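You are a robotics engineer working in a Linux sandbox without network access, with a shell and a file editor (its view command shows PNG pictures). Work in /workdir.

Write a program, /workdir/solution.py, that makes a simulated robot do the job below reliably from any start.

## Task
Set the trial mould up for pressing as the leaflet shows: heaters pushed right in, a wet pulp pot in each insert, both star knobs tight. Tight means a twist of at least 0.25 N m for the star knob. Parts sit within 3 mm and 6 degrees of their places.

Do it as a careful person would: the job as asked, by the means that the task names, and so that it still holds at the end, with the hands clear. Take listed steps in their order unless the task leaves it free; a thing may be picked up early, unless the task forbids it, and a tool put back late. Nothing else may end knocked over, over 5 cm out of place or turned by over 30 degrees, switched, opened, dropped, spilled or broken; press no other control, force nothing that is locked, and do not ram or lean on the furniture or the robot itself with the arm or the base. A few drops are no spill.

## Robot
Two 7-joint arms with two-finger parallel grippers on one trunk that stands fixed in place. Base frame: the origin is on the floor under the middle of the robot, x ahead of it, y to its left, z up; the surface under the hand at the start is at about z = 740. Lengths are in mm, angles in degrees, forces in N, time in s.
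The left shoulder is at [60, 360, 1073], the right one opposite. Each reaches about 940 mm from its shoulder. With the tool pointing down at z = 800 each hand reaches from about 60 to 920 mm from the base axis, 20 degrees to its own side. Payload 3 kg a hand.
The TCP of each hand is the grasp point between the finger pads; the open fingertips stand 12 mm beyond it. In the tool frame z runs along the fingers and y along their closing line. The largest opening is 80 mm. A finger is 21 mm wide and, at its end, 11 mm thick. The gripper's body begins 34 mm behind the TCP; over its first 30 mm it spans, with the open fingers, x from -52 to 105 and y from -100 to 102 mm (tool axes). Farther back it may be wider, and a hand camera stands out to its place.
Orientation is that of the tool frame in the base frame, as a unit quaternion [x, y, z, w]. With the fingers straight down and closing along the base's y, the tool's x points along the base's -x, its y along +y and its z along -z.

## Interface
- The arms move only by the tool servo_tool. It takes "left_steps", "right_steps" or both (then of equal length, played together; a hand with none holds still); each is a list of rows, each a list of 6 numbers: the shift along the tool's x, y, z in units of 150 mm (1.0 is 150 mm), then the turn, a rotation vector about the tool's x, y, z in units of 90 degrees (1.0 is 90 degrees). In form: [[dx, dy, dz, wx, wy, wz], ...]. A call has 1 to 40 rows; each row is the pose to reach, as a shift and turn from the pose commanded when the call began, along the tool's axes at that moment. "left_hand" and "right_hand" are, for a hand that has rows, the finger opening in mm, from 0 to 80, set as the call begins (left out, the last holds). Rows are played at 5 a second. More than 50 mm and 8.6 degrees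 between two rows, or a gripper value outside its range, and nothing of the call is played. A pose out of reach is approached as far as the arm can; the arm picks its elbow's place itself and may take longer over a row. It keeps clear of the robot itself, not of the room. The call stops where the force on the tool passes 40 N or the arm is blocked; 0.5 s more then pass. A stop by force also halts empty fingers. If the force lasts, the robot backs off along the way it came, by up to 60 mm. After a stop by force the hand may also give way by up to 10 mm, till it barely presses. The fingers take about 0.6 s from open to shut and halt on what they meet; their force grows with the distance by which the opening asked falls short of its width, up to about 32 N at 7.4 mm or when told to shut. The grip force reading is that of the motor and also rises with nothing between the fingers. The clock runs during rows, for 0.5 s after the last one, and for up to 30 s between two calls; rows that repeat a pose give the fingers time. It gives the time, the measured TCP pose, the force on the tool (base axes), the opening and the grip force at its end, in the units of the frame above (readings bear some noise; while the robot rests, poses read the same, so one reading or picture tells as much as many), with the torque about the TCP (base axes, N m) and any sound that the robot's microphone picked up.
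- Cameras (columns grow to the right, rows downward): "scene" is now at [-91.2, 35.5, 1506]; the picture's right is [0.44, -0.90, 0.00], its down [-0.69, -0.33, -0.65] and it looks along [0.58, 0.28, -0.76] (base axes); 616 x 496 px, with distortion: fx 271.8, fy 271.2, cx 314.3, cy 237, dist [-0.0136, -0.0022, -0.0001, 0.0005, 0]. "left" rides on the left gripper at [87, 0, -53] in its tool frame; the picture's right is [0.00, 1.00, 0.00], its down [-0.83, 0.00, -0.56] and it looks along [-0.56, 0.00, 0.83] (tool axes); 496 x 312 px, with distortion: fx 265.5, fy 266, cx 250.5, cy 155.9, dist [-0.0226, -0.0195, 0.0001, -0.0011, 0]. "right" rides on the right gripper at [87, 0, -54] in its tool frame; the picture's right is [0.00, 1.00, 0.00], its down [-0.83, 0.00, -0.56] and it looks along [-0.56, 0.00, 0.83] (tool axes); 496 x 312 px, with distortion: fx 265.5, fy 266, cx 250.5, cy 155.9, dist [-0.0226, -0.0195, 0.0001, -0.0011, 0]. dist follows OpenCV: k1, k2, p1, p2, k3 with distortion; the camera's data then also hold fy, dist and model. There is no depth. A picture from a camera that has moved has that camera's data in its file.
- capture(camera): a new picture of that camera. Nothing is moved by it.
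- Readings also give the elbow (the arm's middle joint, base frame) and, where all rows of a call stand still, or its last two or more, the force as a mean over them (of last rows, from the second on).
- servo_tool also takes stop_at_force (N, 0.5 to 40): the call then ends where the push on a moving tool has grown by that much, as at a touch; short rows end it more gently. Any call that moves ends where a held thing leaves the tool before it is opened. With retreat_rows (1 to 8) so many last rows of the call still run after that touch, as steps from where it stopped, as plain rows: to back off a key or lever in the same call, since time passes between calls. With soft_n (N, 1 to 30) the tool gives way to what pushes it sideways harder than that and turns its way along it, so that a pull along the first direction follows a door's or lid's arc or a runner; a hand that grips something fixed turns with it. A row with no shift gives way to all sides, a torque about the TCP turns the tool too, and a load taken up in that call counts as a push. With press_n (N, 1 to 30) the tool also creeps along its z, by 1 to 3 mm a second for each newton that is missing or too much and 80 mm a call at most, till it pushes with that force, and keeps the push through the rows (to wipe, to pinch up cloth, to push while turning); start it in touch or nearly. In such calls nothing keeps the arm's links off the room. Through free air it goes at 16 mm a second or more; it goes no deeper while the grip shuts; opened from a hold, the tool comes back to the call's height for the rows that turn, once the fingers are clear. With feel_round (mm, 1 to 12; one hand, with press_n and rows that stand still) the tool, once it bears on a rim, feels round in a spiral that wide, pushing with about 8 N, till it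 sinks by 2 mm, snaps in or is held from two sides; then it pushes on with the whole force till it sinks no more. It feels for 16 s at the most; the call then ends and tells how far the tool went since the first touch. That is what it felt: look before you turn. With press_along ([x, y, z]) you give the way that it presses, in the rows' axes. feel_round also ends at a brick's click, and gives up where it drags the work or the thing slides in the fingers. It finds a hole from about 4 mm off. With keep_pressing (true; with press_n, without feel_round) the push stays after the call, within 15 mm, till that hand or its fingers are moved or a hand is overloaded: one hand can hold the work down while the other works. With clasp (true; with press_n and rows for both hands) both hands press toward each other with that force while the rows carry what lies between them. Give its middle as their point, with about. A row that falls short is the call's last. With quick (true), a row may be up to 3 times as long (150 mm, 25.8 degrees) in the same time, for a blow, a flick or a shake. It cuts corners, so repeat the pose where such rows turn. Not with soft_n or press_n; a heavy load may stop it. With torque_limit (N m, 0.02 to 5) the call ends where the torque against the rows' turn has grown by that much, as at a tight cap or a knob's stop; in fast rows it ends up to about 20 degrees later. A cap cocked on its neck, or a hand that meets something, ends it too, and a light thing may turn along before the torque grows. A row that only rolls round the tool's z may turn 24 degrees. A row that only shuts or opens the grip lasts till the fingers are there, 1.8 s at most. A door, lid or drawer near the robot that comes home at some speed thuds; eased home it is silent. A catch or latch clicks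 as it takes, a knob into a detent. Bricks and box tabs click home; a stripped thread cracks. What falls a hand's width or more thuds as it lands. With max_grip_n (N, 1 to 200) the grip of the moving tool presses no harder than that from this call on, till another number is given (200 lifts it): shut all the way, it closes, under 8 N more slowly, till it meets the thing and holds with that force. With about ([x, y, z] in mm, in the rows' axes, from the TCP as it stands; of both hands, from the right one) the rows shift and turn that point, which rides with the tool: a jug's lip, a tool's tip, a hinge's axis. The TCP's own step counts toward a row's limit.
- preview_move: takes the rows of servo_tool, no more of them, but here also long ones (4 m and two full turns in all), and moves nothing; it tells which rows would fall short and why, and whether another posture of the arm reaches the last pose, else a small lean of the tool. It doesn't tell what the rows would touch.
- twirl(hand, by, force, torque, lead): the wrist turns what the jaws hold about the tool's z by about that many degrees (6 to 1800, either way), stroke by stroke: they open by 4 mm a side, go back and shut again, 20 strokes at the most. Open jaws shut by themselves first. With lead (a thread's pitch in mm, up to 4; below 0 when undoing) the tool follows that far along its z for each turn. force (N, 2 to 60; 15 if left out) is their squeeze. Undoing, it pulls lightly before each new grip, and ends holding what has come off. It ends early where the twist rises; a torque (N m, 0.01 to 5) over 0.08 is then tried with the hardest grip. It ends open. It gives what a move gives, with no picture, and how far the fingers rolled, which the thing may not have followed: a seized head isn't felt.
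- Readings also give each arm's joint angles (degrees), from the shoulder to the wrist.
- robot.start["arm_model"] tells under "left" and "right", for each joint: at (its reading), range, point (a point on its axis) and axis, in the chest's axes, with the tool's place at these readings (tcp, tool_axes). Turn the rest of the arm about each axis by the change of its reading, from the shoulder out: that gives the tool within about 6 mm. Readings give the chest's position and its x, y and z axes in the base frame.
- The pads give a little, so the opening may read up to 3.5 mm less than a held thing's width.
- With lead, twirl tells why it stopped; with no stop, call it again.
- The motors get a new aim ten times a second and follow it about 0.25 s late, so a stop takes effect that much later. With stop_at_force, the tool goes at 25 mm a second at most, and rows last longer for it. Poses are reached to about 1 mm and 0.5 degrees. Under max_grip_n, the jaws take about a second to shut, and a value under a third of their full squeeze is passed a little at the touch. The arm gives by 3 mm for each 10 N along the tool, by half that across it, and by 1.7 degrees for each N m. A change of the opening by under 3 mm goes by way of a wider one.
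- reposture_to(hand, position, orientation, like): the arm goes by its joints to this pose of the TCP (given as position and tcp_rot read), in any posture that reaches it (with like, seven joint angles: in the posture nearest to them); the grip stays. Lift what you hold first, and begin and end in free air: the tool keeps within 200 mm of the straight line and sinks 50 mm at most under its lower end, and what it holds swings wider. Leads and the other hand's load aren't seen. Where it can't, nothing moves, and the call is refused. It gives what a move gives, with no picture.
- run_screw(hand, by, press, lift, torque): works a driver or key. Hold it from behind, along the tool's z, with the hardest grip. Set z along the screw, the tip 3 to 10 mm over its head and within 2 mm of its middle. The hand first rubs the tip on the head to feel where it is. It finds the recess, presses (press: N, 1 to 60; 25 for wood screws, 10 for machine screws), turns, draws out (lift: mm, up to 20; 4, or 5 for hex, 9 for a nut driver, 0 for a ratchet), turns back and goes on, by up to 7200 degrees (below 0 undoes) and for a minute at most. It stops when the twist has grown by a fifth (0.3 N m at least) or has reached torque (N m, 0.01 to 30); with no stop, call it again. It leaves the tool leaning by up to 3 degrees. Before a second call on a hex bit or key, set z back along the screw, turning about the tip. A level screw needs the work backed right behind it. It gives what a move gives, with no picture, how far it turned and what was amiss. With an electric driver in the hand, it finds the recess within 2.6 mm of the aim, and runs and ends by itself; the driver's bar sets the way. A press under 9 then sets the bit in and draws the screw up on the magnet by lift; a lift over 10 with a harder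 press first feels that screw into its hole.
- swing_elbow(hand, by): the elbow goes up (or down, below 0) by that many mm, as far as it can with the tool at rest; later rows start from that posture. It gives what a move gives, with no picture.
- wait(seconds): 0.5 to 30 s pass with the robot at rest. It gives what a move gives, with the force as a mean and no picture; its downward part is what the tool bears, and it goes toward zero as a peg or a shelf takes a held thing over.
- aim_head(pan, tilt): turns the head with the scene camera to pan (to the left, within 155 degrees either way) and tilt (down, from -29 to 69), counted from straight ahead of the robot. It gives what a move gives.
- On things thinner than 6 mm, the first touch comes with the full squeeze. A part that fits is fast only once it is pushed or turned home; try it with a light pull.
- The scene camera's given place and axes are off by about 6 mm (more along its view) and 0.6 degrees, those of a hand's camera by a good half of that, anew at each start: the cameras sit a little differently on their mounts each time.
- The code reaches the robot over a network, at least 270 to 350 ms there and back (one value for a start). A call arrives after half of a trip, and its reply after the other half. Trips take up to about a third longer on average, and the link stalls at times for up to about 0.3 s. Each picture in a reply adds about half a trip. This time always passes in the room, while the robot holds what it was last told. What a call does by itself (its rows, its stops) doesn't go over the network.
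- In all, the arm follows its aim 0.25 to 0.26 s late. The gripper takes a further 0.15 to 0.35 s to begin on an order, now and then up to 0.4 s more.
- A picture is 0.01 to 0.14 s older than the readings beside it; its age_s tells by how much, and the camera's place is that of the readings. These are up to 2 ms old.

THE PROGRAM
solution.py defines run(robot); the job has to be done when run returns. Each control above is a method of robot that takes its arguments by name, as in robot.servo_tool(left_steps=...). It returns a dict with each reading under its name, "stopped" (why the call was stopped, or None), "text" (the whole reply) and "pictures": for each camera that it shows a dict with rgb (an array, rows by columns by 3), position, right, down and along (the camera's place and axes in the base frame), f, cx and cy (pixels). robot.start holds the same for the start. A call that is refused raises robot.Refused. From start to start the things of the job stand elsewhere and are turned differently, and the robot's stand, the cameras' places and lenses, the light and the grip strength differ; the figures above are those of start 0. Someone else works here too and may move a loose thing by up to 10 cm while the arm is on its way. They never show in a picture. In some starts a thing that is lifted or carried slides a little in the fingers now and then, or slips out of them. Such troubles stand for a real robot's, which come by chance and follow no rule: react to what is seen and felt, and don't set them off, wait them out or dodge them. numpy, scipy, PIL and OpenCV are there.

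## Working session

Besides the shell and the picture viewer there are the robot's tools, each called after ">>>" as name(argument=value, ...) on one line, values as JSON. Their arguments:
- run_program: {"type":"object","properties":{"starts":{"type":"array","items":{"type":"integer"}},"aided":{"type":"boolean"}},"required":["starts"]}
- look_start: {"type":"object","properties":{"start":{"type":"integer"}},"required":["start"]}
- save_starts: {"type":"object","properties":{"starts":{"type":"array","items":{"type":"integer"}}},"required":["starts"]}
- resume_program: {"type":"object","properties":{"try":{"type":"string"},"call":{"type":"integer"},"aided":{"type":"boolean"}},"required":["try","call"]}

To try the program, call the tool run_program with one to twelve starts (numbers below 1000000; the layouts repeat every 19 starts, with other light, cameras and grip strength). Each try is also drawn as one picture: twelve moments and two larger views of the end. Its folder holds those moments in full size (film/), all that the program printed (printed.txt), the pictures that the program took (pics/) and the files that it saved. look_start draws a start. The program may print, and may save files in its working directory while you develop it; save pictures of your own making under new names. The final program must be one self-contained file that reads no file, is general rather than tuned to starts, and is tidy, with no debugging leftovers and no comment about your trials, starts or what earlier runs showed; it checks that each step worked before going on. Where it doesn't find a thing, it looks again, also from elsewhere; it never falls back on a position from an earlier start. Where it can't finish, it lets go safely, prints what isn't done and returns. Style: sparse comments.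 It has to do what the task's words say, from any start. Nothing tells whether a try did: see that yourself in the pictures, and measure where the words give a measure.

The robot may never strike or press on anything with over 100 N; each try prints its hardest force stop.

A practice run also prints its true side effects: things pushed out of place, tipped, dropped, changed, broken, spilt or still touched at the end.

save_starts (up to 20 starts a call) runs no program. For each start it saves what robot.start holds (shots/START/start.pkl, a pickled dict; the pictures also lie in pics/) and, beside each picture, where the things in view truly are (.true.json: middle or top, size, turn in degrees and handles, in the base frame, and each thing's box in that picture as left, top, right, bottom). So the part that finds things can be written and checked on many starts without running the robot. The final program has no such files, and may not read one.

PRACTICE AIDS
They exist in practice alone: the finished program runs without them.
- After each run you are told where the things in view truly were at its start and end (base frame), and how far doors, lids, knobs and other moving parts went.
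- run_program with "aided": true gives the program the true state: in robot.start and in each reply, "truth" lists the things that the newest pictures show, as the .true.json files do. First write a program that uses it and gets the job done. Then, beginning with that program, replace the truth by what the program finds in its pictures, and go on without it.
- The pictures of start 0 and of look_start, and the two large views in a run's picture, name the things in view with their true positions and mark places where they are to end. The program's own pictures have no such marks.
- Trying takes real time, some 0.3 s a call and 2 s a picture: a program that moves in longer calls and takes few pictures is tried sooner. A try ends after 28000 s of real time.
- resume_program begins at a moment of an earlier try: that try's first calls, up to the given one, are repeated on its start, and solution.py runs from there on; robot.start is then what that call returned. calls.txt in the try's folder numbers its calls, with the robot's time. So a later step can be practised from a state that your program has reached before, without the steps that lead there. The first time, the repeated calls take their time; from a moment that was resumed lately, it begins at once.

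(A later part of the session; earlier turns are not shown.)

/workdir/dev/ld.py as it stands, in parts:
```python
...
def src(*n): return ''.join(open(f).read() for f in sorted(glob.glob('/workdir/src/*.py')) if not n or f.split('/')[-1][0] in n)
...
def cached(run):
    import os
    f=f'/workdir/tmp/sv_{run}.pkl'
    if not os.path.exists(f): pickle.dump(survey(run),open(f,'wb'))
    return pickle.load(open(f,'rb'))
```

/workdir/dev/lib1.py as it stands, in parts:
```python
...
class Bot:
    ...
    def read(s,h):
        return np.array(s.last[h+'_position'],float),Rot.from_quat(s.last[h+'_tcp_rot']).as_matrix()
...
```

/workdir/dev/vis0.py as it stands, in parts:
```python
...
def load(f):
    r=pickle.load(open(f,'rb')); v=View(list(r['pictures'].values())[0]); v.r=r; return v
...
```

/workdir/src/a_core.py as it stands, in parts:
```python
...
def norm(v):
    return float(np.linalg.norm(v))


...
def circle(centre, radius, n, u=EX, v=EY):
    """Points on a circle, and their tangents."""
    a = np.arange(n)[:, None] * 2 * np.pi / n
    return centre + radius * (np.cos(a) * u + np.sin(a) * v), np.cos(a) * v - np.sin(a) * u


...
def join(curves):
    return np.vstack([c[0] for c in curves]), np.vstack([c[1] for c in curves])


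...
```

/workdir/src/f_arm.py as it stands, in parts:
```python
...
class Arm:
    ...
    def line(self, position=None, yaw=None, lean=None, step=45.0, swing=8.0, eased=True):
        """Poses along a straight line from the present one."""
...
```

View /workdir/tmp/m.png

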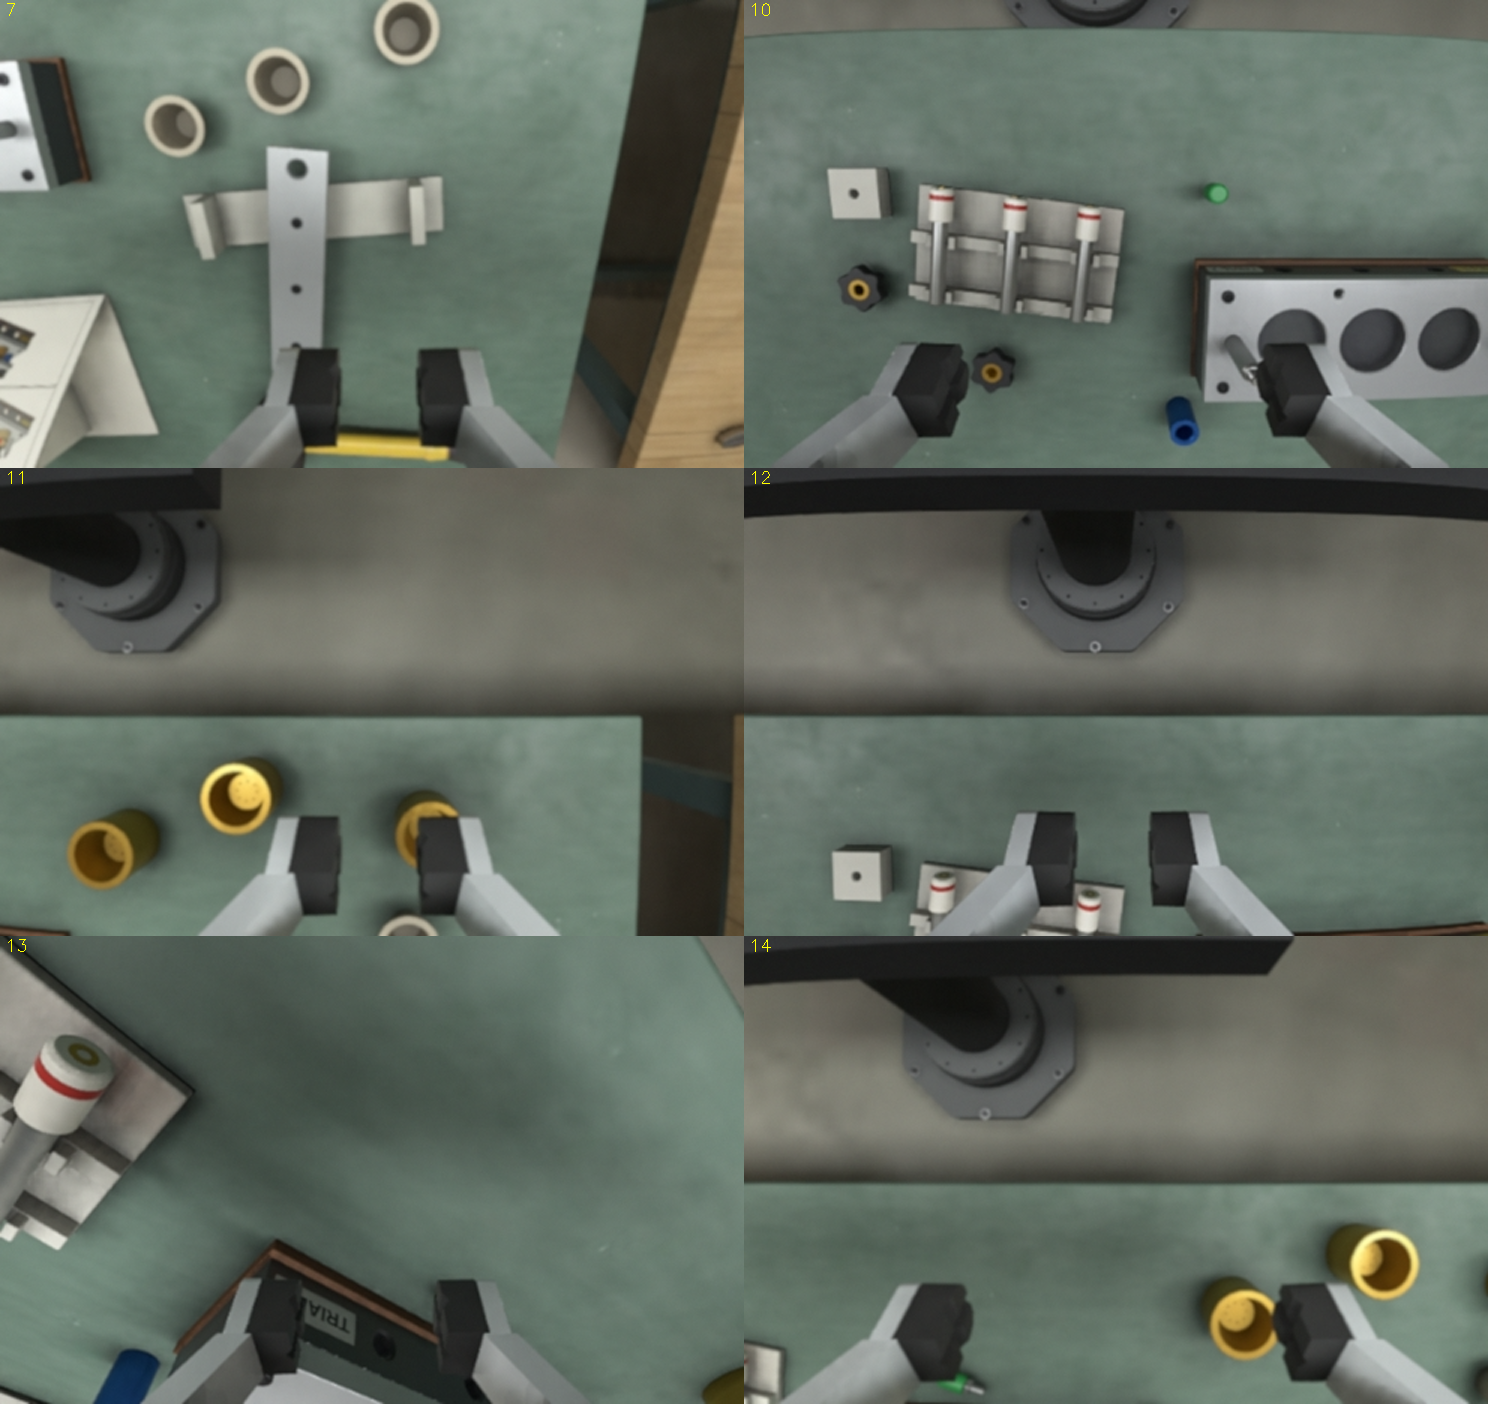

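```bash
cd /workdir; for s in 31 36 37 32; do echo == $s; grep -n -B4 -A1 "^SETBACK" runs/023_start$s/log.txt | grep -v "survey<" | sed -e 's/play<//;s/move<//;s/ r \[[^]]*\]//;s/  */ /g' | cut -c1-250; done
```

```text
== 31
106- M 164.6 l touch<pick<clear_lane aim [400.9 386.1 770. ] -60 0 d [-0. 0.7 -0.2] F [0.1, -0.7, 0.0] T [0.02, 0.01, 0.02] w 72.1 0.0 
107- M 166.7 l grip<pick<clear_lane aim [400.9 386.1 770. ] -60 0 d [-0.1 0.9 -0.2] F [-0.3, -0.4, 1.1] T [-0.02, 0.0, 0.01] w 51.0 44.0 
108- P v022 insert [403.0, 385.0, 760.0] y65 t0
109- M 169.6 l travel<set_down aim [452. 712. 788.] -60 0 d [ -45.4 -292.8 23.7] F [-0.3, 0.7, -1.0] T [-0.08, 0.01, 0.01] w 0.0 25.6 ['stopped in row 8 (left hand): the held thing left the tool; the commanded pose is now the measured one']
110:SETBACK the insert slipped from the fingers
111- M 171.0 l rise<recover aim [406.6 419.2 861.7] -60 0 d [-0.2 -2.5 -1. ] F [-0.1, -0.1, -0.6] T [-0.03, 0.0, 0.02] w 0.0 25.2 
--
304- M 468.1 l pick<fetch aim [477.3 560.1 811. ] -90 0 d [-0.2 0.1 -0.4] F [-0.8, -0.5, 0.2] T [-0.01, 0.01, 0.0] w 66.9 0.1 
305- M 470.5 l touch<pick<fetch aim [477.3 560.1 771. ] -90 0 d [-0.3 0.2 -0.4] F [0.4, -0.1, 0.2] T [-0.01, -0.01, 0.0] w 66.9 0.1 
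306- M 476.6 l grip<pick<fetch aim [477.3 560.1 771. ] -90 0 d [-0.2 0. -0.4] F [-0.1, 0.4, -0.2] T [0.0, 0.01, 0.03] w 0.0 0.0 
307- M 478.4 l grip<pick<fetch aim [477.3 560.1 771. ] -90 0 d [-0.2 0. -0.4] F [0.7, 0.3, 0.6] T [-0.01, 0.02, -0.04] w 65.6 0.1 
308:SETBACK the fingers missed the pot
309- M 479.9 l rise<recover aim [477.3 560.1 821. ] -90 0 d [ 0.1 -0.9 -0.6] F [0.2, -0.1, 0.5] T [0.01, 0.02, 0.01] w 65.6 0.0 
--
349- M 542.3 l touch<pick<fetch aim [453. 607. 771.] -110 0 d [ 0.8 -0.4 0.8] F [-0.4, -0.1, -0.2] T [0.0, -0.05, 0.01] w 66.5 0.1 
350- M 545.7 l grip<pick<fetch aim [453. 607. 771.] -110 0 d [ 0.6 -0.4 0.9] F [0.1, 0.1, 0.4] T [0.02, -0.01, -0.02] w 47.4 8.5 
351- P v077 lp pot [453.0, 606.0, 756.0] y64 t0
352- M 548.7 l travel<present aim [554.3 249.8 900. ] -90 0 d [-89.3 316.6 -86.5] F [0.2, 0.3, 0.1] T [0.07, 0.01, 0.01] w 36.9 0.1 ['stopped in row 8 (left hand): the held thing left the tool; the commanded pose is now the measured one']
353:SETBACK the pot slipped from the fingers
354- M 550.2 l rise<recover aim [465. 566.4 863.5] 252 0 d [-1. 0.8 0.9] F [-0.4, 0.5, 0.4] T [-0.04, -0.01, -0.01] w 12.7 0.1 
356- M 556.9 l travel<park aim [417.5 620.8 863.5] 88 0 d [ 13.6 -15. 1.9] F [-0.3, 0.0, 0.4] T [0.02, 0.02, -0.02] w 0.1 31.2 ['left hand out of reach, approached as far as the arm can: row 22 (row 22: joint 7 at its end (1 is at the shou']
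357- M 558.0 l travel<park aim [392. 650. 980.] 0 0 d [ 39.1 -43.7 -116.2] F [0.1, 0.3, -0.1] T [0.03, 0.0, -0.03] w 0.1 30.6 ['left hand out of reach, approached as far as the arm can: row 1 (row 1: joint 7 at its end (1 is at the should']
358:SETBACK the left arm stopped: fell short
359- M 559.4 l rise<recover aim [431.1 606.3 913.8] 134 -0 d [-0.7 -1.4 0.3] F [0.5, 0.4, 0.5] T [-0.01, -0.01, 0.02] w 0.1 31.0 
361- M 561.8 l travel<park aim [392. 650. 980.] 0 0 d [ 38.9 -44.2 -66.3] F [0.0, 0.6, -0.7] T [-0.07, 0.02, -0.02] w 0.1 31.0 ['left hand out of reach, approached as far as the arm can: row 2 (row 2: joint 2, 7 at its end (1 is at the sho']
362:SETBACK the left arm stopped: fell short
364- M 564.3 l travel<park aim [392. 650. 980.] 0 0 d [ 38.9 -45.2 -65.5] F [-0.8, 0.4, 0.2] T [-0.01, 0.03, 0.0] w 0.1 30.8 ['left hand out of reach, approached as far as the arm can: row 2 (row 2: joint 2, 7 at its end (1 is at the sho']
365:SETBACK the left arm stopped: fell short
366- M 565.3 l anchor<travel<park<leave aim [430.9 604.8 914.5] 133 -0 d [-0.2 0.4 -0.1] F [-0.2, -0.2, -0.1] T [-0.03, 0.01, 0.0] w 0.1 30.6 
== 36
66-sight heater [394.13 48.98 764. ] [18.69 11.52 0. ] 0.6981116834370418 -6.199999999999989 0.0 0.0
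67-grasp right heater [394.13 48.98 764. ] -6.199999999999989 0.0 3.174946839270811
68- M 94.4 r travel<pick aim [394.1 49. 812. ] -6 0 d [0.6 0.5 0.7] F [-1.9, -0.4, 0.4] T [-0.01, 0.01, 0.0] w 35.5 0.0 
69- P v019 heater [429.0, 44.0, 764.0] y-97 t90 cradle [431.0, 45.0, 752.0] y-97 t0
70:SETBACK the heater isn't where it was
71- M 96.9 r rise<recover aim [394.1 49. 862. ] -6 0 d [ 0.7 -0.2 0.5] F [0.6, -0.2, 0.3] T [-0.01, 0.03, 0.01] w 35.5 0.0 
--
167- M 263.9 l travel<inspect aim [479.4 232. 895. ] 0 0 d [-1.8 -2.2 1.8] F [0.8, 0.1, 0.1] T [-0.01, -0.02, -0.05] w 80.2 0.1 
168- P v042
169-base fit [554.1 199.53 -0.05 -0.16] 0.84 144
170-misplaced heater [array([0.87, 6.86, 0. ]), array([ 3.46, -25.92, 0. ])]
171:SETBACK the heater isn't seen in its seat
172- M 270.8 l travel<park aim [392. 650. 980.] 0 0 d [0.6 0. 0.2] F [0.5, 0.5, 0.0] T [0.02, 0.01, 0.03] w 80.2 0.1 
== 37
103- M 164.5 l touch<pick<fetch aim [484.9 -24. 764. ] 22 0 d [-0.3 -0. 2.1] F [-0.2, -0.1, -0.2] T [-0.01, -0.02, -0.02] w 35.9 0.1 
104- M 166.6 l grip<pick<fetch aim [484.9 -24. 764. ] 22 0 d [-0.5 -0.1 2.1] F [-0.2, 0.2, -0.8] T [0.01, 0.0, 0.01] w 17.0 25.8 
105- P v024 heater [517.0, -10.0, 764.0] y-68 t90 cradle [520.0, -8.0, 752.0] y-68 t0
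106- M 169.3 l travel<fit_heater aim [412. 313.6 810.5] 0 0 d [ 65.2 -310.5 0.5] F [-0.3, 0.9, 0.4] T [-0.05, -0.02, 0.03] w 0.0 20.4 ['stopped in row 7 (left hand): the held thing left the tool; the commanded pose is now the measured one']
107:SETBACK the heater slipped from the fingers
108- M 170.8 l rise<recover aim [477.2 3.1 861. ] 20 0 d [-1.2 -0.5 0.4] F [-0.2, -0.3, 0.1] T [-0.02, 0.0, -0.01] w 0.0 20.1 
--
186- M 293.8 l fit_heater<complete aim [411.3 313.6 773.8] 0 0 d [-1.7 1. -0.9] F [0.9, 0.1, -0.5] T [0.01, 0.02, 0.05] w 16.6 26.4 
187- M 295.6 l fit_heater<complete aim [415.1 313.6 758.8] 0 0 d [2.3 0.1 0.9] F [0.4, -0.2, -0.8] T [-0.01, 0.09, 0.01] w 16.6 25.9 
188- M 297.1 l touch<fit_heater<complete aim [434.1 313.6 758.8] 0 0 d [-16.1 0.6 0.1] F [1.0, 0.6, -0.2] T [0.0, 0.0, 0.03] w 16.6 26.1 ['stopped in row 3 (left hand): the force on the tool changed by as much as was asked; the commanded pose now li'
189- M 298.3 l fit_heater<complete aim [412. 313.6 758.8] 0 0 d [-0.9 0.7 0.5] F [-0.1, -0.7, -1.4] T [-0.02, 0.04, 0.02] w 16.6 26.1 
190:SETBACK the heater doesn't find its bore
191- M 299.9 l rise<recover aim [412. 313.6 808.8] 0 0 d [-1.9 -0.6 -1.6] F [0.6, 0.2, 0.7] T [0.0, 0.02, -0.05] w 16.6 25.8 
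--
236- M 374.6 l pick<fetch aim [703.7 435.4 804. ] -0 0 d [1. 0.2 0. ] F [-0.4, 0.6, 0.3] T [-0.01, 0.0, -0.03] w 36.2 0.1 
237- M 377.1 l touch<pick<fetch aim [703.7 435.4 764. ] -0 0 d [ 0.5 -1.4 2. ] F [0.8, 0.5, -0.2] T [0.0, 0.02, 0.0] w 36.2 0.2 
238- M 379.4 l grip<pick<fetch aim [703.7 435.4 764. ] -0 0 d [ 1.3 -1.2 4.9] F [-1.0, -0.4, 8.1] T [-0.01, -0.03, 0.03] w 0.0 20.1 
239- M 381.7 l grip<pick<fetch aim [703.7 435.4 764. ] -0 0 d [ 1.2 -1.3 5. ] F [-0.4, -0.7, 0.0] T [-0.01, 0.03, 0.01] w 36.0 0.1 
240:SETBACK the fingers missed the heater
241- M 383.1 l rise<recover aim [703.7 435.4 814. ] -0 0 d [ 1.4 0.3 -0.4] F [0.9, 0.8, -0.3] T [-0.01, 0.02, 0.02] w 36.0 0.0 
--
274-base fit [553.19 250.79 -0.07 -0.21] 0.83 134
275-misplaced heater []
276-grasp left heater [711.85 454.98 764. ] -3.3999999999999915 0.0 20.79114502424061
277- M 439.6 l travel<pick aim [711.9 455. 812. ] -3 0 d [-152.2 -114.3 47.6] F [-0.5, 0.3, 0.1] T [-0.02, 0.04, 0.01] w 36.4 0.0 ['stopped in row 9 (left hand): the force on the tool passed its limit at 40 N (the readings are from after the ']
278:SETBACK the left arm stopped: stopped in row 9 (left hand): the force on the tool passed its limit at 40 N (the readings are from after the stop); the commanded pose is now the measured one
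279- M 441.1 l rise<recover aim [559.7 340.7 909.6] -1 -0 d [ 0.1 -0.3 0. ] F [0.0, -0.7, -0.1] T [-0.01, 0.03, 0.0] w 36.4 0.1 
--
313-base fit [554.65 248.41 0.02 0.38] 0.82 141
314-misplaced heater [array([ 4.67, 24.91, 0. ]), array([ 4.88, -21.88, 0. ]), array([ 4.79, -4.12, 0. ])]
315-grasp left heater [712.5 440.84 764. ] -5.399999999999984 0.0 20.224502079905207
316- M 500.1 l travel<pick aim [712.5 440.8 812. ] -5 0 d [-147. -100.1 48.2] F [0.9, 1.0, 0.1] T [0.02, 0.03, 0.02] w 35.9 0.0 ['stopped in row 9 (left hand): the force on the tool passed its limit at 40 N (the readings are from after the ']
317:SETBACK the left arm stopped: stopped in row 9 (left hand): the force on the tool passed its limit at 40 N (the readings are from after the stop); the commanded pose is now the measured one
318- M 501.1 l anchor<travel<park<leave aim [565.5 340.7 860.2] -2 -0 d [ 1.1 -1.4 -0.7] F [0.0, 0.1, -1.0] T [-0.01, 0.01, 0.01] w 35.9 0.1 
== 32
41- P v014 heater [377.0, -74.0, 764.0] y-73 t90
42- M 58.0 r travel<fit_heater aim [362.6 84.8 809.4] 0 0 d [-0.3 -1. 0.9] F [0.0, 0.3, -0.4] T [0.04, 0.0, 0.02] w 17.0 32.1 
43- P v015 heater [398.0, 84.0, 810.0] y-90 t90
44- M 61.4 r touch<fit_heater<complete aim [362.6 84.8 764.4] 0 0 d [-0.3 -0.4 6.9] F [0.7, 0.5, 0.0] T [-0.02, 0.01, 0.02] w 17.0 32.2 ['stopped in row 9 (right hand): the force on the tool changed by as much as was asked; the commanded pose now l']
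45:SETBACK the heater met something before the base
46- M 62.8 r rise<recover aim [362.6 84.8 821.2] 0 0 d [ 0.2 1.6 -0.9] F [0.4, 0.1, -0.4] T [0.0, 0.02, -0.02] w 17.0 31.6 
--
98- P v031
99- M 150.5 l travel<fit_heater aim [361.6 85.3 808.3] 0 0 d [-1.5 1.1 -1.6] F [0.5, 0.2, 0.9] T [0.02, -0.05, -0.01] w 16.8 32.4 
100- P v032
101- M 153.7 l touch<fit_heater<complete aim [361.6 85.3 763.3] 0 0 d [-1.2 1.3 5.7] F [-1.0, 0.8, 2.3] T [-0.03, -0.01, 0.01] w 16.6 32.3 ['stopped in row 9 (left hand): the force on the tool changed by as much as was asked; the commanded pose now l
102:SETBACK the heater met something before the base
103- M 155.1 l rise<recover aim [361.6 85.3 819. ] 0 0 d [-0.6 -0.4 1. ] F [-0.3, -0.1, -1.4] T [0.02, 0.07, -0.01] w 16.6 31.7 
--
153- M 239.4 l pick<fetch aim [ 408.7 -151.7 804. ] -0 0 d [-1. -0.6 0. ] F [0.7, 0.5, 1.1] T [0.04, -0.01, 0.03] w 36.1 0.1 
154- M 241.8 l touch<pick<fetch aim [ 408.7 -151.7 764. ] -0 0 d [1.1 0. 0.7] F [0.5, 0.1, 0.2] T [-0.02, 0.01, 0.02] w 36.1 0.0 
155- M 243.4 l grip<pick<fetch aim [ 408.7 -151.7 764. ] -0 0 d [ 1.9 -1.4 5.3] F [0.3, 0.6, -0.5] T [0.01, 0.02, -0.03] w 0.2 24.4 ['stopped in row 2 (left hand): the force on the tool passed its limit at 40 N (the readings are from after the ']
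156- M 245.1 l grip<pick<fetch aim [ 410.6 -153.1 769.3] -1 0 d [0. 0. 0.1] F [0.6, -0.3, 1.0] T [0.0, -0.02, -0.01] w 36.3 0.1 
157:SETBACK the fingers missed the heater
158- M 246.6 l rise<recover aim [ 410.6 -153.1 819.3] -1 0 d [-0.5 1.2 1.6] F [0.1, -0.5, 0.0] T [-0.05, 0.0, -0.01] w 36.3 0.0 
--
206- P v063
207- M 330.4 l travel<fit_heater aim [362.5 85.5 809.2] 0 0 d [-0.5 0.6 -1.2] F [-0.6, 0.3, 0.4] T [0.02, -0.07, 0.02] w 15.5 31.9 
208- P v064
209- M 333.8 l touch<fit_heater<complete aim [362.5 85.5 764.2] 0 0 d [0.7 0.9 5. ] F [-0.1, 0.4, 2.1] T [-0.01, 0.0, -0.02] w 15.4 31.6 ['stopped in row 9 (left hand): the force on the tool changed by as much as was asked; the commanded pose now li'
210:SETBACK the heater met something before the base
211- M 335.3 l rise<recover aim [362.5 85.5 819.2] 0 0 d [0.4 1.8 1.5] F [-0.9, -0.7, -0.8] T [-0.03, 0.03, 0.03] w 15.4 32.0 
--
262- M 422.1 l touch<pick<fetch aim [ 296.1 -112. 764. ] -11 0 d [-0.5 0. 0.1] F [0.2, -0.1, -0.1] T [-0.02, -0.01, 0.0] w 36.3 0.1 
263- M 424.1 l grip<pick<fetch aim [ 296.1 -112. 764. ] -11 0 d [-0.6 0. 0.2] F [-0.1, 0.2, -1.0] T [-0.05, -0.01, 0.01] w 15.7 32.5 
264- P v080
265- M 429.5 l travel<fit_heater aim [362. 85.3 809.1] 0 0 d [ 0.1 -0.7 0.2] F [-0.9, -0.4, -0.6] T [0.0, 0.01, 0.01] w 0.2 22.9 ['stopped in row 18 (left hand): the held thing left the tool; the commanded pose is now the measured one']
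266:SETBACK the heater slipped from the fingers
267- M 430.6 l anchor<travel<park<leave aim [362.1 84.6 809.3] 0 -0 d [-0.6 0.3 -0.8] F [0.1, -0.2, 0.2] T [-0.01, 0.02, 0.0] w 0.2 22.8 
```

```bash
cd /workdir; sed -n 1,5p runs/023_start31/calls.txt | cut -c1-400; grep -n "54[0-9]\.\|55[0-9]\." runs/023_start31/calls.txt | cut -c1-300 | head; sed -n 340,358p runs/023_start31/log.txt | cut -c1-330; python3 - <<'E'
import pickle
d=pickle.load(open('/workdir/shots/0/start.pkl','rb'))
import pprint; pprint.pprint(d['arm_model'],width=200,compact=True)
E
```

```text
1 1.4 s reposture_to
2 2.5 s reposture_to
3 5.1 s servo_tool
4 5.5 s capture
5 6.0 s capture
252:252 542.3 s servo_tool
253:253 545.7 s servo_tool
254:254 546.1 s capture
255:255 548.7 s servo_tool
256:256 550.2 s servo_tool
257:257 551.3 s reposture_to
258:258 556.9 s servo_tool
259:259 558.0 s servo_tool
260:260 559.4 s servo_tool
  M 531.0 l play<move<travel<inspect aim [554.1 284.7 915. ] -90 0 d [-0.2  0.5  1.4] r [0.1 0.1 0.1] F [-0.1, 0.3, -0.4] T [0.0, 0.02, -0.01] w 80.0 0.1 
  P v075 heater [527.0, 250.0, 764.0] y-90 t90 insert [555.0, 314.0, 800.0] y63 t0 heater [527.0, 314.0, 764.0] y-90 t90 insert [555.0, 250.0, 800.0] y-79 t0 d base [555.0, 250.0, 794.0] y-90 t0
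base fit [554.48 249.92  -0.02  -0.19] 1.0 82
misplaced pot []
grasp left pot [451.29 606.1  740.  ] -110.00000000000003 0.0 15.451146267915604
  M 537.9 l play<move<travel<pick aim [451.3 606.1 819. ] -110 0 d [ 1.5 -0.1  0.8] r [0.1 0.1 0. ] F [-0.8, 0.4, 1.0] T [0.0, 0.02, -0.02] w 66.5 0.1 
  P v076 lp pot [452.0, 606.0, 756.0] y64 t0
sight pot [453.04 607.   740.  ] [1.74 0.9  0.  ] 0.9528377652168274 0.0 0.0 0.0
  M 539.8 l play<move<pick<fetch aim [453. 607. 811.] -110 0 d [-0.3  0.2  0.9] r [ 0.1  0.1 -0. ] F [-0.5, 0.0, 0.9] T [-0.01, 0.04, 0.0] w 66.5 0.2 
  M 542.3 l play<touch<pick<fetch aim [453. 607. 771.] -110 0 d [ 0.8 -0.4  0.8] r [ 0.1 -0.1  0. ] F [-0.4, -0.1, -0.2] T [0.0, -0.05, 0.01] w 66.5 0.1 
  M 545.7 l play<grip<pick<fetch aim [453. 607. 771.] -110 0 d [ 0.6 -0.4  0.9] r [0.1 0.1 0. ] F [0.1, 0.1, 0.4] T [0.02, -0.01, -0.02] w 47.4 8.5 
  P v077 lp pot [453.0, 606.0, 756.0] y64 t0
  M 548.7 l play<move<travel<present aim [554.3 249.8 900. ] -90 0 d [-89.3 316.6 -86.5] r [ -0.1  -0.4 -17.6] F [0.2, 0.3, 0.1] T [0.07, 0.01, 0.01] w 36.9 0.1 ['stopped in row 8 (left hand): the held thing left the tool; the commanded pose is now the measured one']
SETBACK the pot slipped from the fingers
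  M 550.2 l play<move<rise<recover aim [465.  566.4 863.5] 252 0 d [-1.   0.8  0.9] r [ 0.3  0.4 -0.2] F [-0.4, 0.5, 0.4] T [-0.04, -0.01, -0.01] w 12.7 0.1 
  M 551.3 l anchor<survey<recover<complete aim [465.  566.4 863.5] 252 0 d [-0.4 -0.2 -0.3] r [ 0.1 -0.1 -0.1] F [-0.6, -0.9, 0.4] T [-0.02, -0.03, 0.01] w 0.1 31.3 
  M 556.9 l play<move<travel<park aim [417.5 620.8 863.5] 88 0 d [ 13.6 -15.    1.9] r [-0.1 -0.1 45.9] F [-0.3, 0.0, 0.4] T [0.02, 0.02, -0.02] w 0.1 31.2 ['left hand out of reach, approached as far as the arm can: row 22 (row 22: joint 7 at its end (1 is at the shou']
  M 558.0 l play<move<travel<park aim [392. 650. 980.] 0 0 d [  39.1  -43.7 -116.2] r [ -0.1   0.  133.9] F [0.1, 0.3, -0.1] T [0.03, 0.0, -0.03] w 0.1 30.6 ['left hand out of reach, approached as far as the arm can: row 1 (row 1: joint 7 at its end (1 is at the should']
SETBACK the left arm stopped: fell shortTraceback (most recent call last):
  File "<stdin>", line 3, in <module>
KeyError: 'arm_model'
```

```bash
cd /workdir; python3 - <<'E'
import pickle
d=pickle.load(open('/workdir/shots/0/start.pkl','rb'))
print(d.keys())
print(d['text'])
E
grep -rl "range" runs/00*/printed.txt | head; grep -rh "range" runs/00*/printed.txt | head -3 | cut -c1-3000; sed -n 356p runs/023_start31/log.txt; cat dev/ex1.py
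```

```text
dict_keys(['stopped', 'text', 'clock', 'left_position', 'left_tcp_rot', 'left_contact_force', 'left_wrist_torque', 'left_gripper_width', 'left_gripper_force', 'left_joint angles', 'left_elbow', 'right_position', 'right_tcp_rot', 'right_contact_force', 'right_wrist_torque', 'right_gripper_width', 'right_gripper_force', 'right_joint angles', 'right_elbow', 'chest position', 'chest axes', 'head pan, tilt', 'pictures'])
clock: 0.0
left_position: [416.4, 368.0, 1070.6]
left_tcp_rot: [0.0, 1.0, 0.0, 0.0]
left_contact_force: [-0.8, -0.1, -0.4]
left_wrist_torque: [0.02, 0.02, 0.01]
left_gripper_width: 79.8
left_gripper_force: 0.1
left_joint angles: [0.9, -34.4, -2.0, 151.6, -1.3, 62.8, -0.2]
left_elbow: [-52.5, 362.1, 1379.3]
right_position: [635.0, -121.2, 1026.7]
right_tcp_rot: [0.0, 1.0, 0.0, 0.0]
right_contact_force: [0.3, 0.3, 0.8]
right_wrist_torque: [-0.01, -0.01, 0.0]
right_gripper_width: 80.0
right_gripper_force: 0.1
right_joint angles: [18.4, 14.8, 4.5, 105.7, -1.3, 59.6, 23.4]
right_elbow: [210.6, -301.7, 1356.4]
chest position: [0.5, 0.3, 1073.4]
chest axes: [[1.0, 0.0004, 0.0], [-0.0004, 1.0, 0.0], [0.0, 0.0, 1.0]]
head pan, tilt: [26.0, 49.7]
runs/003_start8/printed.txt
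{'left': {'at': [12.75, 15.25, 5.12, 99.5, -1.48, 65.31, 18.31], 'range': [[-164.0, 164.0], [-99.0, 99.0], [-164.0, 164.0], [6.0, 174.0], [-164.0, 164.0], [-33.0, 179.0], [-209.0, 119.0]], 'point': [[60.0, 360.0, 0.0], [60.0, 360.0, 0.0], [141.1, 341.7, 304.9], [216.8, 317.0, 283.3], [581.4, 198.6, 197.9], [581.4, 198.6, 197.9], [665.0, 171.0, 90.9]], 'axis': [[0.0, 0.0, -1.0], [0.2206, 0.9754, 0.0], [-0.2566, 0.058, -0.9648], [0.3037, 0.9525, -0.0235], [-0.8627, 0.2854, 0.4176], [0.3141, 0.9494, 0.0001], [-0.0001, 0.0, 1.0]], 'slides': [False, False, False, False, False, False, False], 'tcp': [665.0, 171.0, -9.1], 'tool_axes': [[-1.0, 0.0, -0.0001], [0.0, 1.0, 0.0], [0.0001, 0.0, -1.0]]}, 'right': {'at': [-4.33, -17.13, -0.66, 132.82, -0.22, 64.3, -4.86], 'range': [[-164.0, 164.0], [-99.0, 99.0], [-164.0, 164.0], [6.0, 174.0], [-164.0, 164.0], [-33.0, 179.0], [-209.0, 119.0]], 'point': [[60.0, -360.0, 0.0], [60.0, -360.0, 0.0], [-32.8, -353.0, 302.0], [45.7, -359.9, 326.3], [426.1, -392.5, 234.2], [426.1, -392.5, 234.2], [513.8, -400.0, 127.2]], 'axis': [[0.0, 0.0, 1.0], [0.0754, 0.9972, 0.0], [-0.2937, 0.0222, 0.9556], [0.0864, 0.9963, 0.0034], [0.8979, -0.0764, -0.4335], [0.0847, 0.9964, 0.0], [0.0001, 0.0, -1.0]], 'slides': [False, False, False, False, False, False, False], 'tcp': [513.8, -400.0, 27.2], 'tool_axes': [[-1.0, 0.0, -0.0001], [0.0, 1.0, 0.0], [0.0001, 0.0, -1.0]]}}
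  M 556.9 l play<move<travel<park aim [417.5 620.8 863.5] 88 0 d [ 13.6 -15.    1.9] r [-0.1 -0.1 45.9] F [-0.3, 0.0, 0.4] T [0.02, 0.02, -0.02] w 0.1 31.2 ['left hand out of reach, approached as far as the arm can: row 22 (row 22: joint 7 at its end (1 is at the shou']
def run(robot):
    b=Bot(robot)
    print(robot.start.keys()); print(robot.start.get('arm_model')); print(robot.start.get('truth'))
    b.move('left',[450,450,1080],ori())
    r=b.move('right',[500,-100,1050],ori(0,25))
    print(r['text']); print(r.keys(), r['pictures'].keys())
    b.snap('right','lf_all')
    b.snap('scene','lf_scene')
    p,R=b.look('right',[790,6,873],290,0,15); b.move('right',p,R); b.snap('right','lf_mid')
    i=0
    for z,x in ((940,838),(870,788),(800,738)):
        for y in (150,50,-50,-150)[::1 if i%8==0 else -1]:
            p,R=b.look('right',[x-0.07*y,y+6,z],165,0,10); b.move('right',p,R); b.snap('right',f'lf_{z}_{y}'); i+=1
    b.move('right',[500,-100,1050],ori(0,0))
```

```bash
cd /workdir; grep -H -B2 "left the tool" runs/*/log.txt | sed -e 's/play<//;s/move<//;s/ r \[[^]]*\]//;s/ T \[[^]]*\]//;s/  */ /g' | cut -c1-220; grep -l "left the tool" runs/*/printed.txt; grep -h "left the tool" runs/*/printed.txt | cut -c1-250; for d in runs/02[123]*; do echo $d $(grep -c "grip<pick" $d/log.txt) $(grep -c "left the tool" $d/log.txt) $(tail -1 $d/calls.txt); done
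```

```text
runs/023_start31/log.txt- M 166.7 l grip<pick<clear_lane aim [400.9 386.1 770. ] -60 0 d [-0.1 0.9 -0.2] F [-0.3, -0.4, 1.1] w 51.0 44.0 
runs/023_start31/log.txt- P v022 insert [403.0, 385.0, 760.0] y65 t0
runs/023_start31/log.txt: M 169.6 l travel<set_down aim [452. 712. 788.] -60 0 d [ -45.4 -292.8 23.7] F [-0.3, 0.7, -1.0] w 0.0 25.6 ['stopped in row 8 (left hand): the held thing left the tool; the commanded pose is now
--
runs/023_start31/log.txt- M 545.7 l grip<pick<fetch aim [453. 607. 771.] -110 0 d [ 0.6 -0.4 0.9] F [0.1, 0.1, 0.4] w 47.4 8.5 
runs/023_start31/log.txt- P v077 lp pot [453.0, 606.0, 756.0] y64 t0
runs/023_start31/log.txt: M 548.7 l travel<present aim [554.3 249.8 900. ] -90 0 d [-89.3 316.6 -86.5] F [0.2, 0.3, 0.1] w 36.9 0.1 ['stopped in row 8 (left hand): the held thing left the tool; the commanded pose is now 
--
runs/023_start32/log.txt- M 424.1 l grip<pick<fetch aim [ 296.1 -112. 764. ] -11 0 d [-0.6 0. 0.2] F [-0.1, 0.2, -1.0] w 15.7 32.5 
runs/023_start32/log.txt- P v080
runs/023_start32/log.txt: M 429.5 l travel<fit_heater aim [362. 85.3 809.1] 0 0 d [ 0.1 -0.7 0.2] F [-0.9, -0.4, -0.6] w 0.2 22.9 ['stopped in row 18 (left hand): the held thing left the tool; the commanded pose is now t
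--
runs/023_start37/log.txt- M 166.6 l grip<pick<fetch aim [484.9 -24. 764. ] 22 0 d [-0.5 -0.1 2.1] F [-0.2, 0.2, -0.8] w 17.0 25.8 
runs/023_start37/log.txt- P v024 heater [517.0, -10.0, 764.0] y-68 t90 cradle [520.0, -8.0, 752.0] y-68 t0
runs/023_start37/log.txt: M 169.3 l travel<fit_heater aim [412. 313.6 810.5] 0 0 d [ 65.2 -310.5 0.5] F [-0.3, 0.9, 0.4] w 0.0 20.4 ['stopped in row 7 (left hand): the held thing left the tool; the commanded pose is now 
runs/008_start8/printed.txt
runs/010_start8/printed.txt
runs/011_start27/printed.txt
runs/011_start8/printed.txt
runs/013_start27/printed.txt
runs/014_start27/printed.txt
runs/015_start27/printed.txt
14.4  left cmd [354. 228. 900.] d [-1.1 -1.4  0.7] [-0.1  0.   0. ] F [-0.6, -1.2, -0.7] T [-0.01, 0.0, 0.02] w 0.0 18.8 ['stopped in row 4 (left hand): the held thing left the tool; the commanded pose is now the measured one']
45.4  left cmd [326.5 374.  900. ] d [ 1.4 -1.7 -0.9] [ 0.   0.2 -0.7] F [0.3, 0.7, -0.6] T [0.0, 0.0, -0.01] w 0.0 20.8 ['heard: thud', 'stops so far: 1, the hardest at 45 N', 'stopped in row 4 (left hand): the held thing left the tool; the commande
16.0  left cmd [354. 228. 896.] d [-0.4 -0.2 -0.6] [0. 0. 0.] F [0.4, -0.8, -0.4] T [-0.01, -0.03, 0.0] w 0.2 18.7 ['heard: thud', 'stopped in row 6 (left hand): the held thing left the tool; the commanded pose is now the measured one']
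239.2 lift plate left cmd [615. 397. 908.] d [ 0.5 -0.8 -0.2] [-0.   0.2  0. ] F [0.3, -0.2, 0.4] T [0.02, -0.01, -0.01] w 0.0 21.1 ['stops so far: 11, the hardest at 42 N', 'stopped in row 6 (left hand): the held thing left the tool; the commanded p
52.7 lift slow left cmd [614.3 396.9 822.8] d [-0.1 -0.2 -0.5] [-0.2 -0.3 -0. ] F [1.0, 0.0, -0.4] T [-0.03, -0.01, 0.03] w 0.0 22.5 ['stopped in row 8 (left hand): the held thing left the tool; the commanded pose is now the measured one']
54.5 lift slow left cmd [615.1 397.2 823.4] d [-0.4  0.1  0.3] [-0.1 -0.2  0.2] F [-0.3, 0.0, 0.4] T [0.0, 0.02, 0.01] w 0.0 21.2 ['stopped in row 8 (left hand): the held thing left the tool; the commanded pose is now the measured one']
129.5  left cmd [396. 370. 899.] d [ 1.7 -0.2 -2. ] [0.  0.  0.2] F [-0.2, 0.2, 0.0] T [0.03, 0.01, 0.01] w 40.1 0.1 ['stopped in row 4 (left hand): the held thing left the tool; the commanded pose is now the measured one']
126.1  left cmd [396. 370. 893.] d [ 1.3 -0.5 -1.3] [-0.1 -0.1 -0. ] F [-0.4, 0.0, -0.1] T [0.02, 0.02, 0.0] w 33.8 0.0 ['stopped in row 4 (left hand): the held thing left the tool; the commanded pose is now the measured one']
104.4  left cmd [486. 284. 893.] d [ -0.7  -0.7 -10.4] [0.  0.  0.2] F [-1.4, 0.9, -0.7] T [-0.02, -0.06, 0.01] w 34.0 0.2 ['stopped in row 8 (left hand): the held thing left the tool; the commanded pose is now the measured one']
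runs/021_start19 0 0 111 239.7 s servo_tool
runs/021_start21 0 0 111 234.1 s servo_tool
runs/021_start22 0 0 111 242.1 s servo_tool
runs/021_start27 0 0 111 228.2 s servo_tool
runs/022_start19 11 0 327 732.4 s servo_tool
runs/022_start21 16 0 287 934.5 s servo_tool
runs/022_start27 2 0 117 214.6 s servo_tool
runs/023_start29 3 0 192 456.1 s servo_tool
runs/023_start30 12 0 214 499.8 s servo_tool
runs/023_start31 13 2 266 566.6 s servo_tool
runs/023_start32 6 1 184 438.5 s servo_tool
runs/023_start33 13 0 269 611.9 s capture
runs/023_start35 12 0 255 550.3 s capture
runs/023_start36 16 0 348 1131.1 s servo_tool
runs/023_start37 7 1 233 506.9 s servo_tool
```

```bash
cd /workdir; grep -h "^held" runs/02[23]*/log.txt | cut -c1-110 | awk '{printf "%s; ", $0} NR%2==0{print ""}' | sed 's/  */ /g' | head -5; cat > tmp/slide.py <<'E'
# true in-hand shift between grip and presentation
import pickle,glob,numpy as np,sys
for d in sorted(glob.glob('/workdir/runs/02[23]*')):
    prev=None; out=[]
    for f in sorted(glob.glob(d+'/v*.pkl')):
        v=pickle.load(open(f,'rb'))
        if not v['load'] or not v['truth']: prev=None; continue
        p,R=v['measured']
        key={'heater':'heater','sensor':'sensor','insert':'insert','pot':'pot','sleeve':'sleeve','punch plate':'punch plate','star knob':'knob'}[v['load']]
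        T=[t for t in v['truth'] if t['name'].endswith(key) and np.linalg.norm(np.array(t['centre'])-p)<60]
        if not T: prev=None; continue
        t=min(T,key=lambda t:np.linalg.norm(np.array(t['centre'])-p))
        h=(np.array(t['centre'])-p)@R
        if prev is not None and prev[0]==key and p[2]>800:
            dd=h-prev[1]
            out.append(f"{key[:4]}{np.round(dd).astype(int).tolist()}t{t['tilt']}" if np.linalg.norm(dd)>2.5 else '.'); prev=None
        else: prev=(key,h)
    print(d[-11:],' '.join(out))
E
python3 tmp/slide.py
```

```text
held sensor [ 0.51 -0.33 27.72] [-5.3 0.71 4.13] 1.0 89.89476314886684 0.0 0.0; held insert [-1.11 0.6 31.26] [ 1.23 -0.51 0.53] 0.6538461538461539 90.21206464200141 0.0 0.0; 
held insert [-0.58 -0.68 29.86] [-0.02 0.7 0.82] 0.6 89.89001700770146 0.0 0.0; held insert [ 0.34 0.16 30.7 ] [ 0.04 -0.04 -0.78] 0.5652173913043478 90.04011561703862 0.0 0.0; 
held pot [-0.55 0.11 30.44] [ 1.13 -0.12 -0.02] 0.9166666666666666 90.11634154795338 0.0 0.0; held pot [-0.64 0.62 29.95] [-0.38 -0.56 1.02] 0.9411764705882353 90.10830279409205 0.0 0.0; 
held pot [ 0.8 -0.74 31.21] [-0.47 0.68 0.63] 0.9487179487179487 90.05730214565418 0.0 0.0; held sleeve [-0.67 -0.64 28.74] [0.8 0.41 0.96] 0.75 90.11707607492883 0.0 0.0; 
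held sensor [ 0.93 -0.27 27.72] [0. 0. 0.5] 0.0 -89.8554163940365 0.0 0.0; held insert [-0.06 0.77 29.58] [ 1.73 -0.69 0.69] 0.7380952380952381 89.9697097421702 0.0 0.0; 
022_start19 heat[0, -2, -2]t90 . . . . inse[1, 1, 2]t0 . . . . slee[1, 1, 2]t0
022_start21 . . . . . . . . . . . . . .
022_start27 . .
023_start29 . . .
023_start30 . .
023_start31 . . . . . inse[1, 1, 4]t0 . .
023_start32 . heat[-2, 0, -4]t93 heat[0, -1, -4]t93
023_start33 . . heat[2, -2, 0]t90 . . . . . . . . .
023_start35 . heat[1, 3, 0]t90 . . . . . . . . . .
023_start36 . . . . . . . pot[0, 2, -1]t0 . . . . . . .
023_start37 . . .
```

```bash
cd /workdir; cat > tmp/lay.py <<'E'
exec(open('/workdir/dev/ld.py').read()); exec(src())
import os
runs=sorted(d.split('/')[-1] for d in glob.glob('runs/020_*'))
print(runs)
names={}
for r in runs:
    V,T=cached(r)
    for t in T: names.setdefault(t['name'],t)
for n,t in names.items(): print(t)
E
python3 tmp/lay.py | cut -c1-300; ls runs | tr '\n' ' '
```

```text
['020_start19', '020_start20', '020_start21', '020_start22', '020_start23', '020_start24', '020_start25', '020_start26', '020_start27', '020_start28']
{'name': 'cartridge heater', 'centre': [463.0, 112.0, 764.0], 'size': [18.0, 18.0, 96.0], 'yaw': -87.0, 'tilt': 90, 'foot_top_z': [754.0, 774.0]}
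{'name': 'cavity insert', 'centre': [333.0, 572.0, 760.0], 'size': [52.0, 52.0, 40.0], 'yaw': 122.0, 'tilt': 0, 'foot_top_z': [740.0, 780.0]}
{'name': 'wet pulp pot', 'centre': [496.0, 511.0, 756.0], 'size': [48.0, 48.0, 32.0], 'yaw': 90.0, 'tilt': 0, 'foot_top_z': [740.0, 772.0]}
{'name': 'heat sensor', 'centre': [548.0, 97.0, 759.0], 'size': [15.0, 15.0, 38.0], 'yaw': 91.0, 'tilt': 0, 'foot_top_z': [740.0, 778.0]}
{'name': 'punch plate', 'centre': [697.0, 591.0, 760.0], 'size': [252.0, 48.0, 39.0], 'yaw': -90.0, 'tilt': 0, 'foot_top_z': [740.0, 779.0]}
{'name': 'stop sleeve', 'centre': [603.0, 134.0, 758.0], 'size': [25.0, 25.0, 36.0], 'yaw': -39.0, 'tilt': 0, 'foot_top_z': [740.0, 776.0]}
{'name': 'star knob', 'centre': [748.0, -56.0, 749.0], 'size': [37.0, 37.0, 17.0], 'yaw': 158.0, 'tilt': 0, 'foot_top_z': [740.0, 757.0]}
{'name': 'mould base', 'centre': [555.0, 300.0, 794.0], 'size': [264.0, 108.0, 107.0], 'yaw': -90.0, 'tilt': 0, 'foot_top_z': [740.0, 847.0]}
{'name': 'white plate rest', 'centre': [620.0, 600.0, 758.0], 'size': [240.0, 52.0, 37.0], 'yaw': -90.0, 'tilt': 0, 'foot_top_z': [740.0, 777.0]}
{'name': 'white heater cradle', 'centre': [469.0, 55.0, 752.0], 'size': [170.0, 100.0, 25.0], 'yaw': -87.0, 'tilt': 0, 'foot_top_z': [740.0, 765.0]}
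{'name': 'white sensor block', 'centre': [495.0, -210.0, 749.0], 'size': [40.0, 40.0, 18.0], 'yaw': -90.0, 'tilt': 0, 'foot_top_z': [740.0, 758.0]}
{'name': 'mould leaflet', 'centre': [825.0, 72.0, 873.0], 'size': [420.0, 193.0, 265.0], 'yaw': -90.0, 'tilt': 0, 'foot_top_z': [740.0, 1005.0]}
002_start1 003_start8 004_start8 005_start27 005_start8 006_start8 007_start8 008_start8 009_start8 010_start8 011_start27 011_start8 012_start27 013_start27 014_start27 015_start27 016_start27 017_start27 018_start27 018_start46 018_start65 018_start8 019_start19 019_start20 019_start21 019_start22 019_start23 019_start24 019_start25 019_start26 019_start28 019_start29 020_start19 020_start20 020_start21 020_start22 020_start23 020_start24 020_start25 020_start26 020_start27 020_start28 021_start19 021_start21 021_start22 021_start27 022_start19 022_start21 022_start27 023_start29 023_start30 023_start31 023_start32 023_start33 023_start35 023_start36 023_start37 
```

```bash
cd /workdir; cat > tmp/lay.py <<'E'
import json,glob,numpy as np,cv2,pickle
ims=[]
ALL={}
for s in range(19):
    T=[]
    srcs=[json.load(open(f)) for f in glob.glob(f'shots/{s}/pics/*.true.json')]
    for st in (s+19,):
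        for d in glob.glob(f'runs/02[03]_start{st}'):
            for f in sorted(glob.glob(d+'/v*.pkl'))[:12]: srcs.append(pickle.load(open(f,'rb'))['truth'] or [])
    for L in srcs:
        if isinstance(L,dict): L=L.get('things',L)
        for t in L:
            if not any(t['name']==u['name'] and np.linalg.norm(np.array(t['centre'])-u['centre'])<15 for u in T): T.append(t)
    ALL[s]=T
    im=np.full((330,560,3),255,np.uint8); k=0.4
    P=lambda p:(int((850-p[1])*k),int((1020-p[0])*k))
    for t in T:
        c=np.array(t['centre'][:2]); sx,sy,sz=t['size']; a=np.radians(t['yaw'])
        if t['tilt']>80 and 'heater' in t['name']: sy=sz
        R=np.array([[np.cos(a),-np.sin(a)],[np.sin(a),np.cos(a)]])
        q=np.array([[-1,-1],[1,-1],[1,1],[-1,1]])*[sx/2,sy/2]@R.T+c
        col={'cavity insert':(0,160,220),'wet pulp pot':(120,150,180),'heat sensor':(0,200,0),'stop sleeve':(255,0,0),'star knob':(0,0,0),'cartridge heater':(0,0,255),'punch plate':(200,0,200)}.get(t['name'],(128,128,128))
        if sx==sy and 'block' not in t['name']: cv2.circle(im,P(c),int(sx/2*k),col,-1)
        else: cv2.polylines(im,[np.array([P(p) for p in q])],True,col,2 if t['tilt']>20 and 'plate' in t['name'] else 1)
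        if t['name']=='mould base':
            for y in(-64,0,64): cv2.line(im,P(c+[-155,y]),P(c+[-50,y]),(255,180,0),1)
    cv2.putText(im,str(s),(5,20),0,0.7,(0,0,0),2); cv2.rectangle(im,(0,0),(559,329),(0,0,0),1)
    ims.append(im)
pickle.dump(ALL,open('tmp/layouts.pkl','wb'))
ims.append(np.zeros_like(im)); ims.append(np.zeros_like(im))
M=np.vstack([np.hstack(ims[i:i+3]) for i in range(0,21,3)])
cv2.imwrite('tmp/m.png',M[:330*4]); cv2.imwrite('tmp/m2.png',M[330*4:])
E
python3 tmp/lay.py
```

```text
(no output)
```

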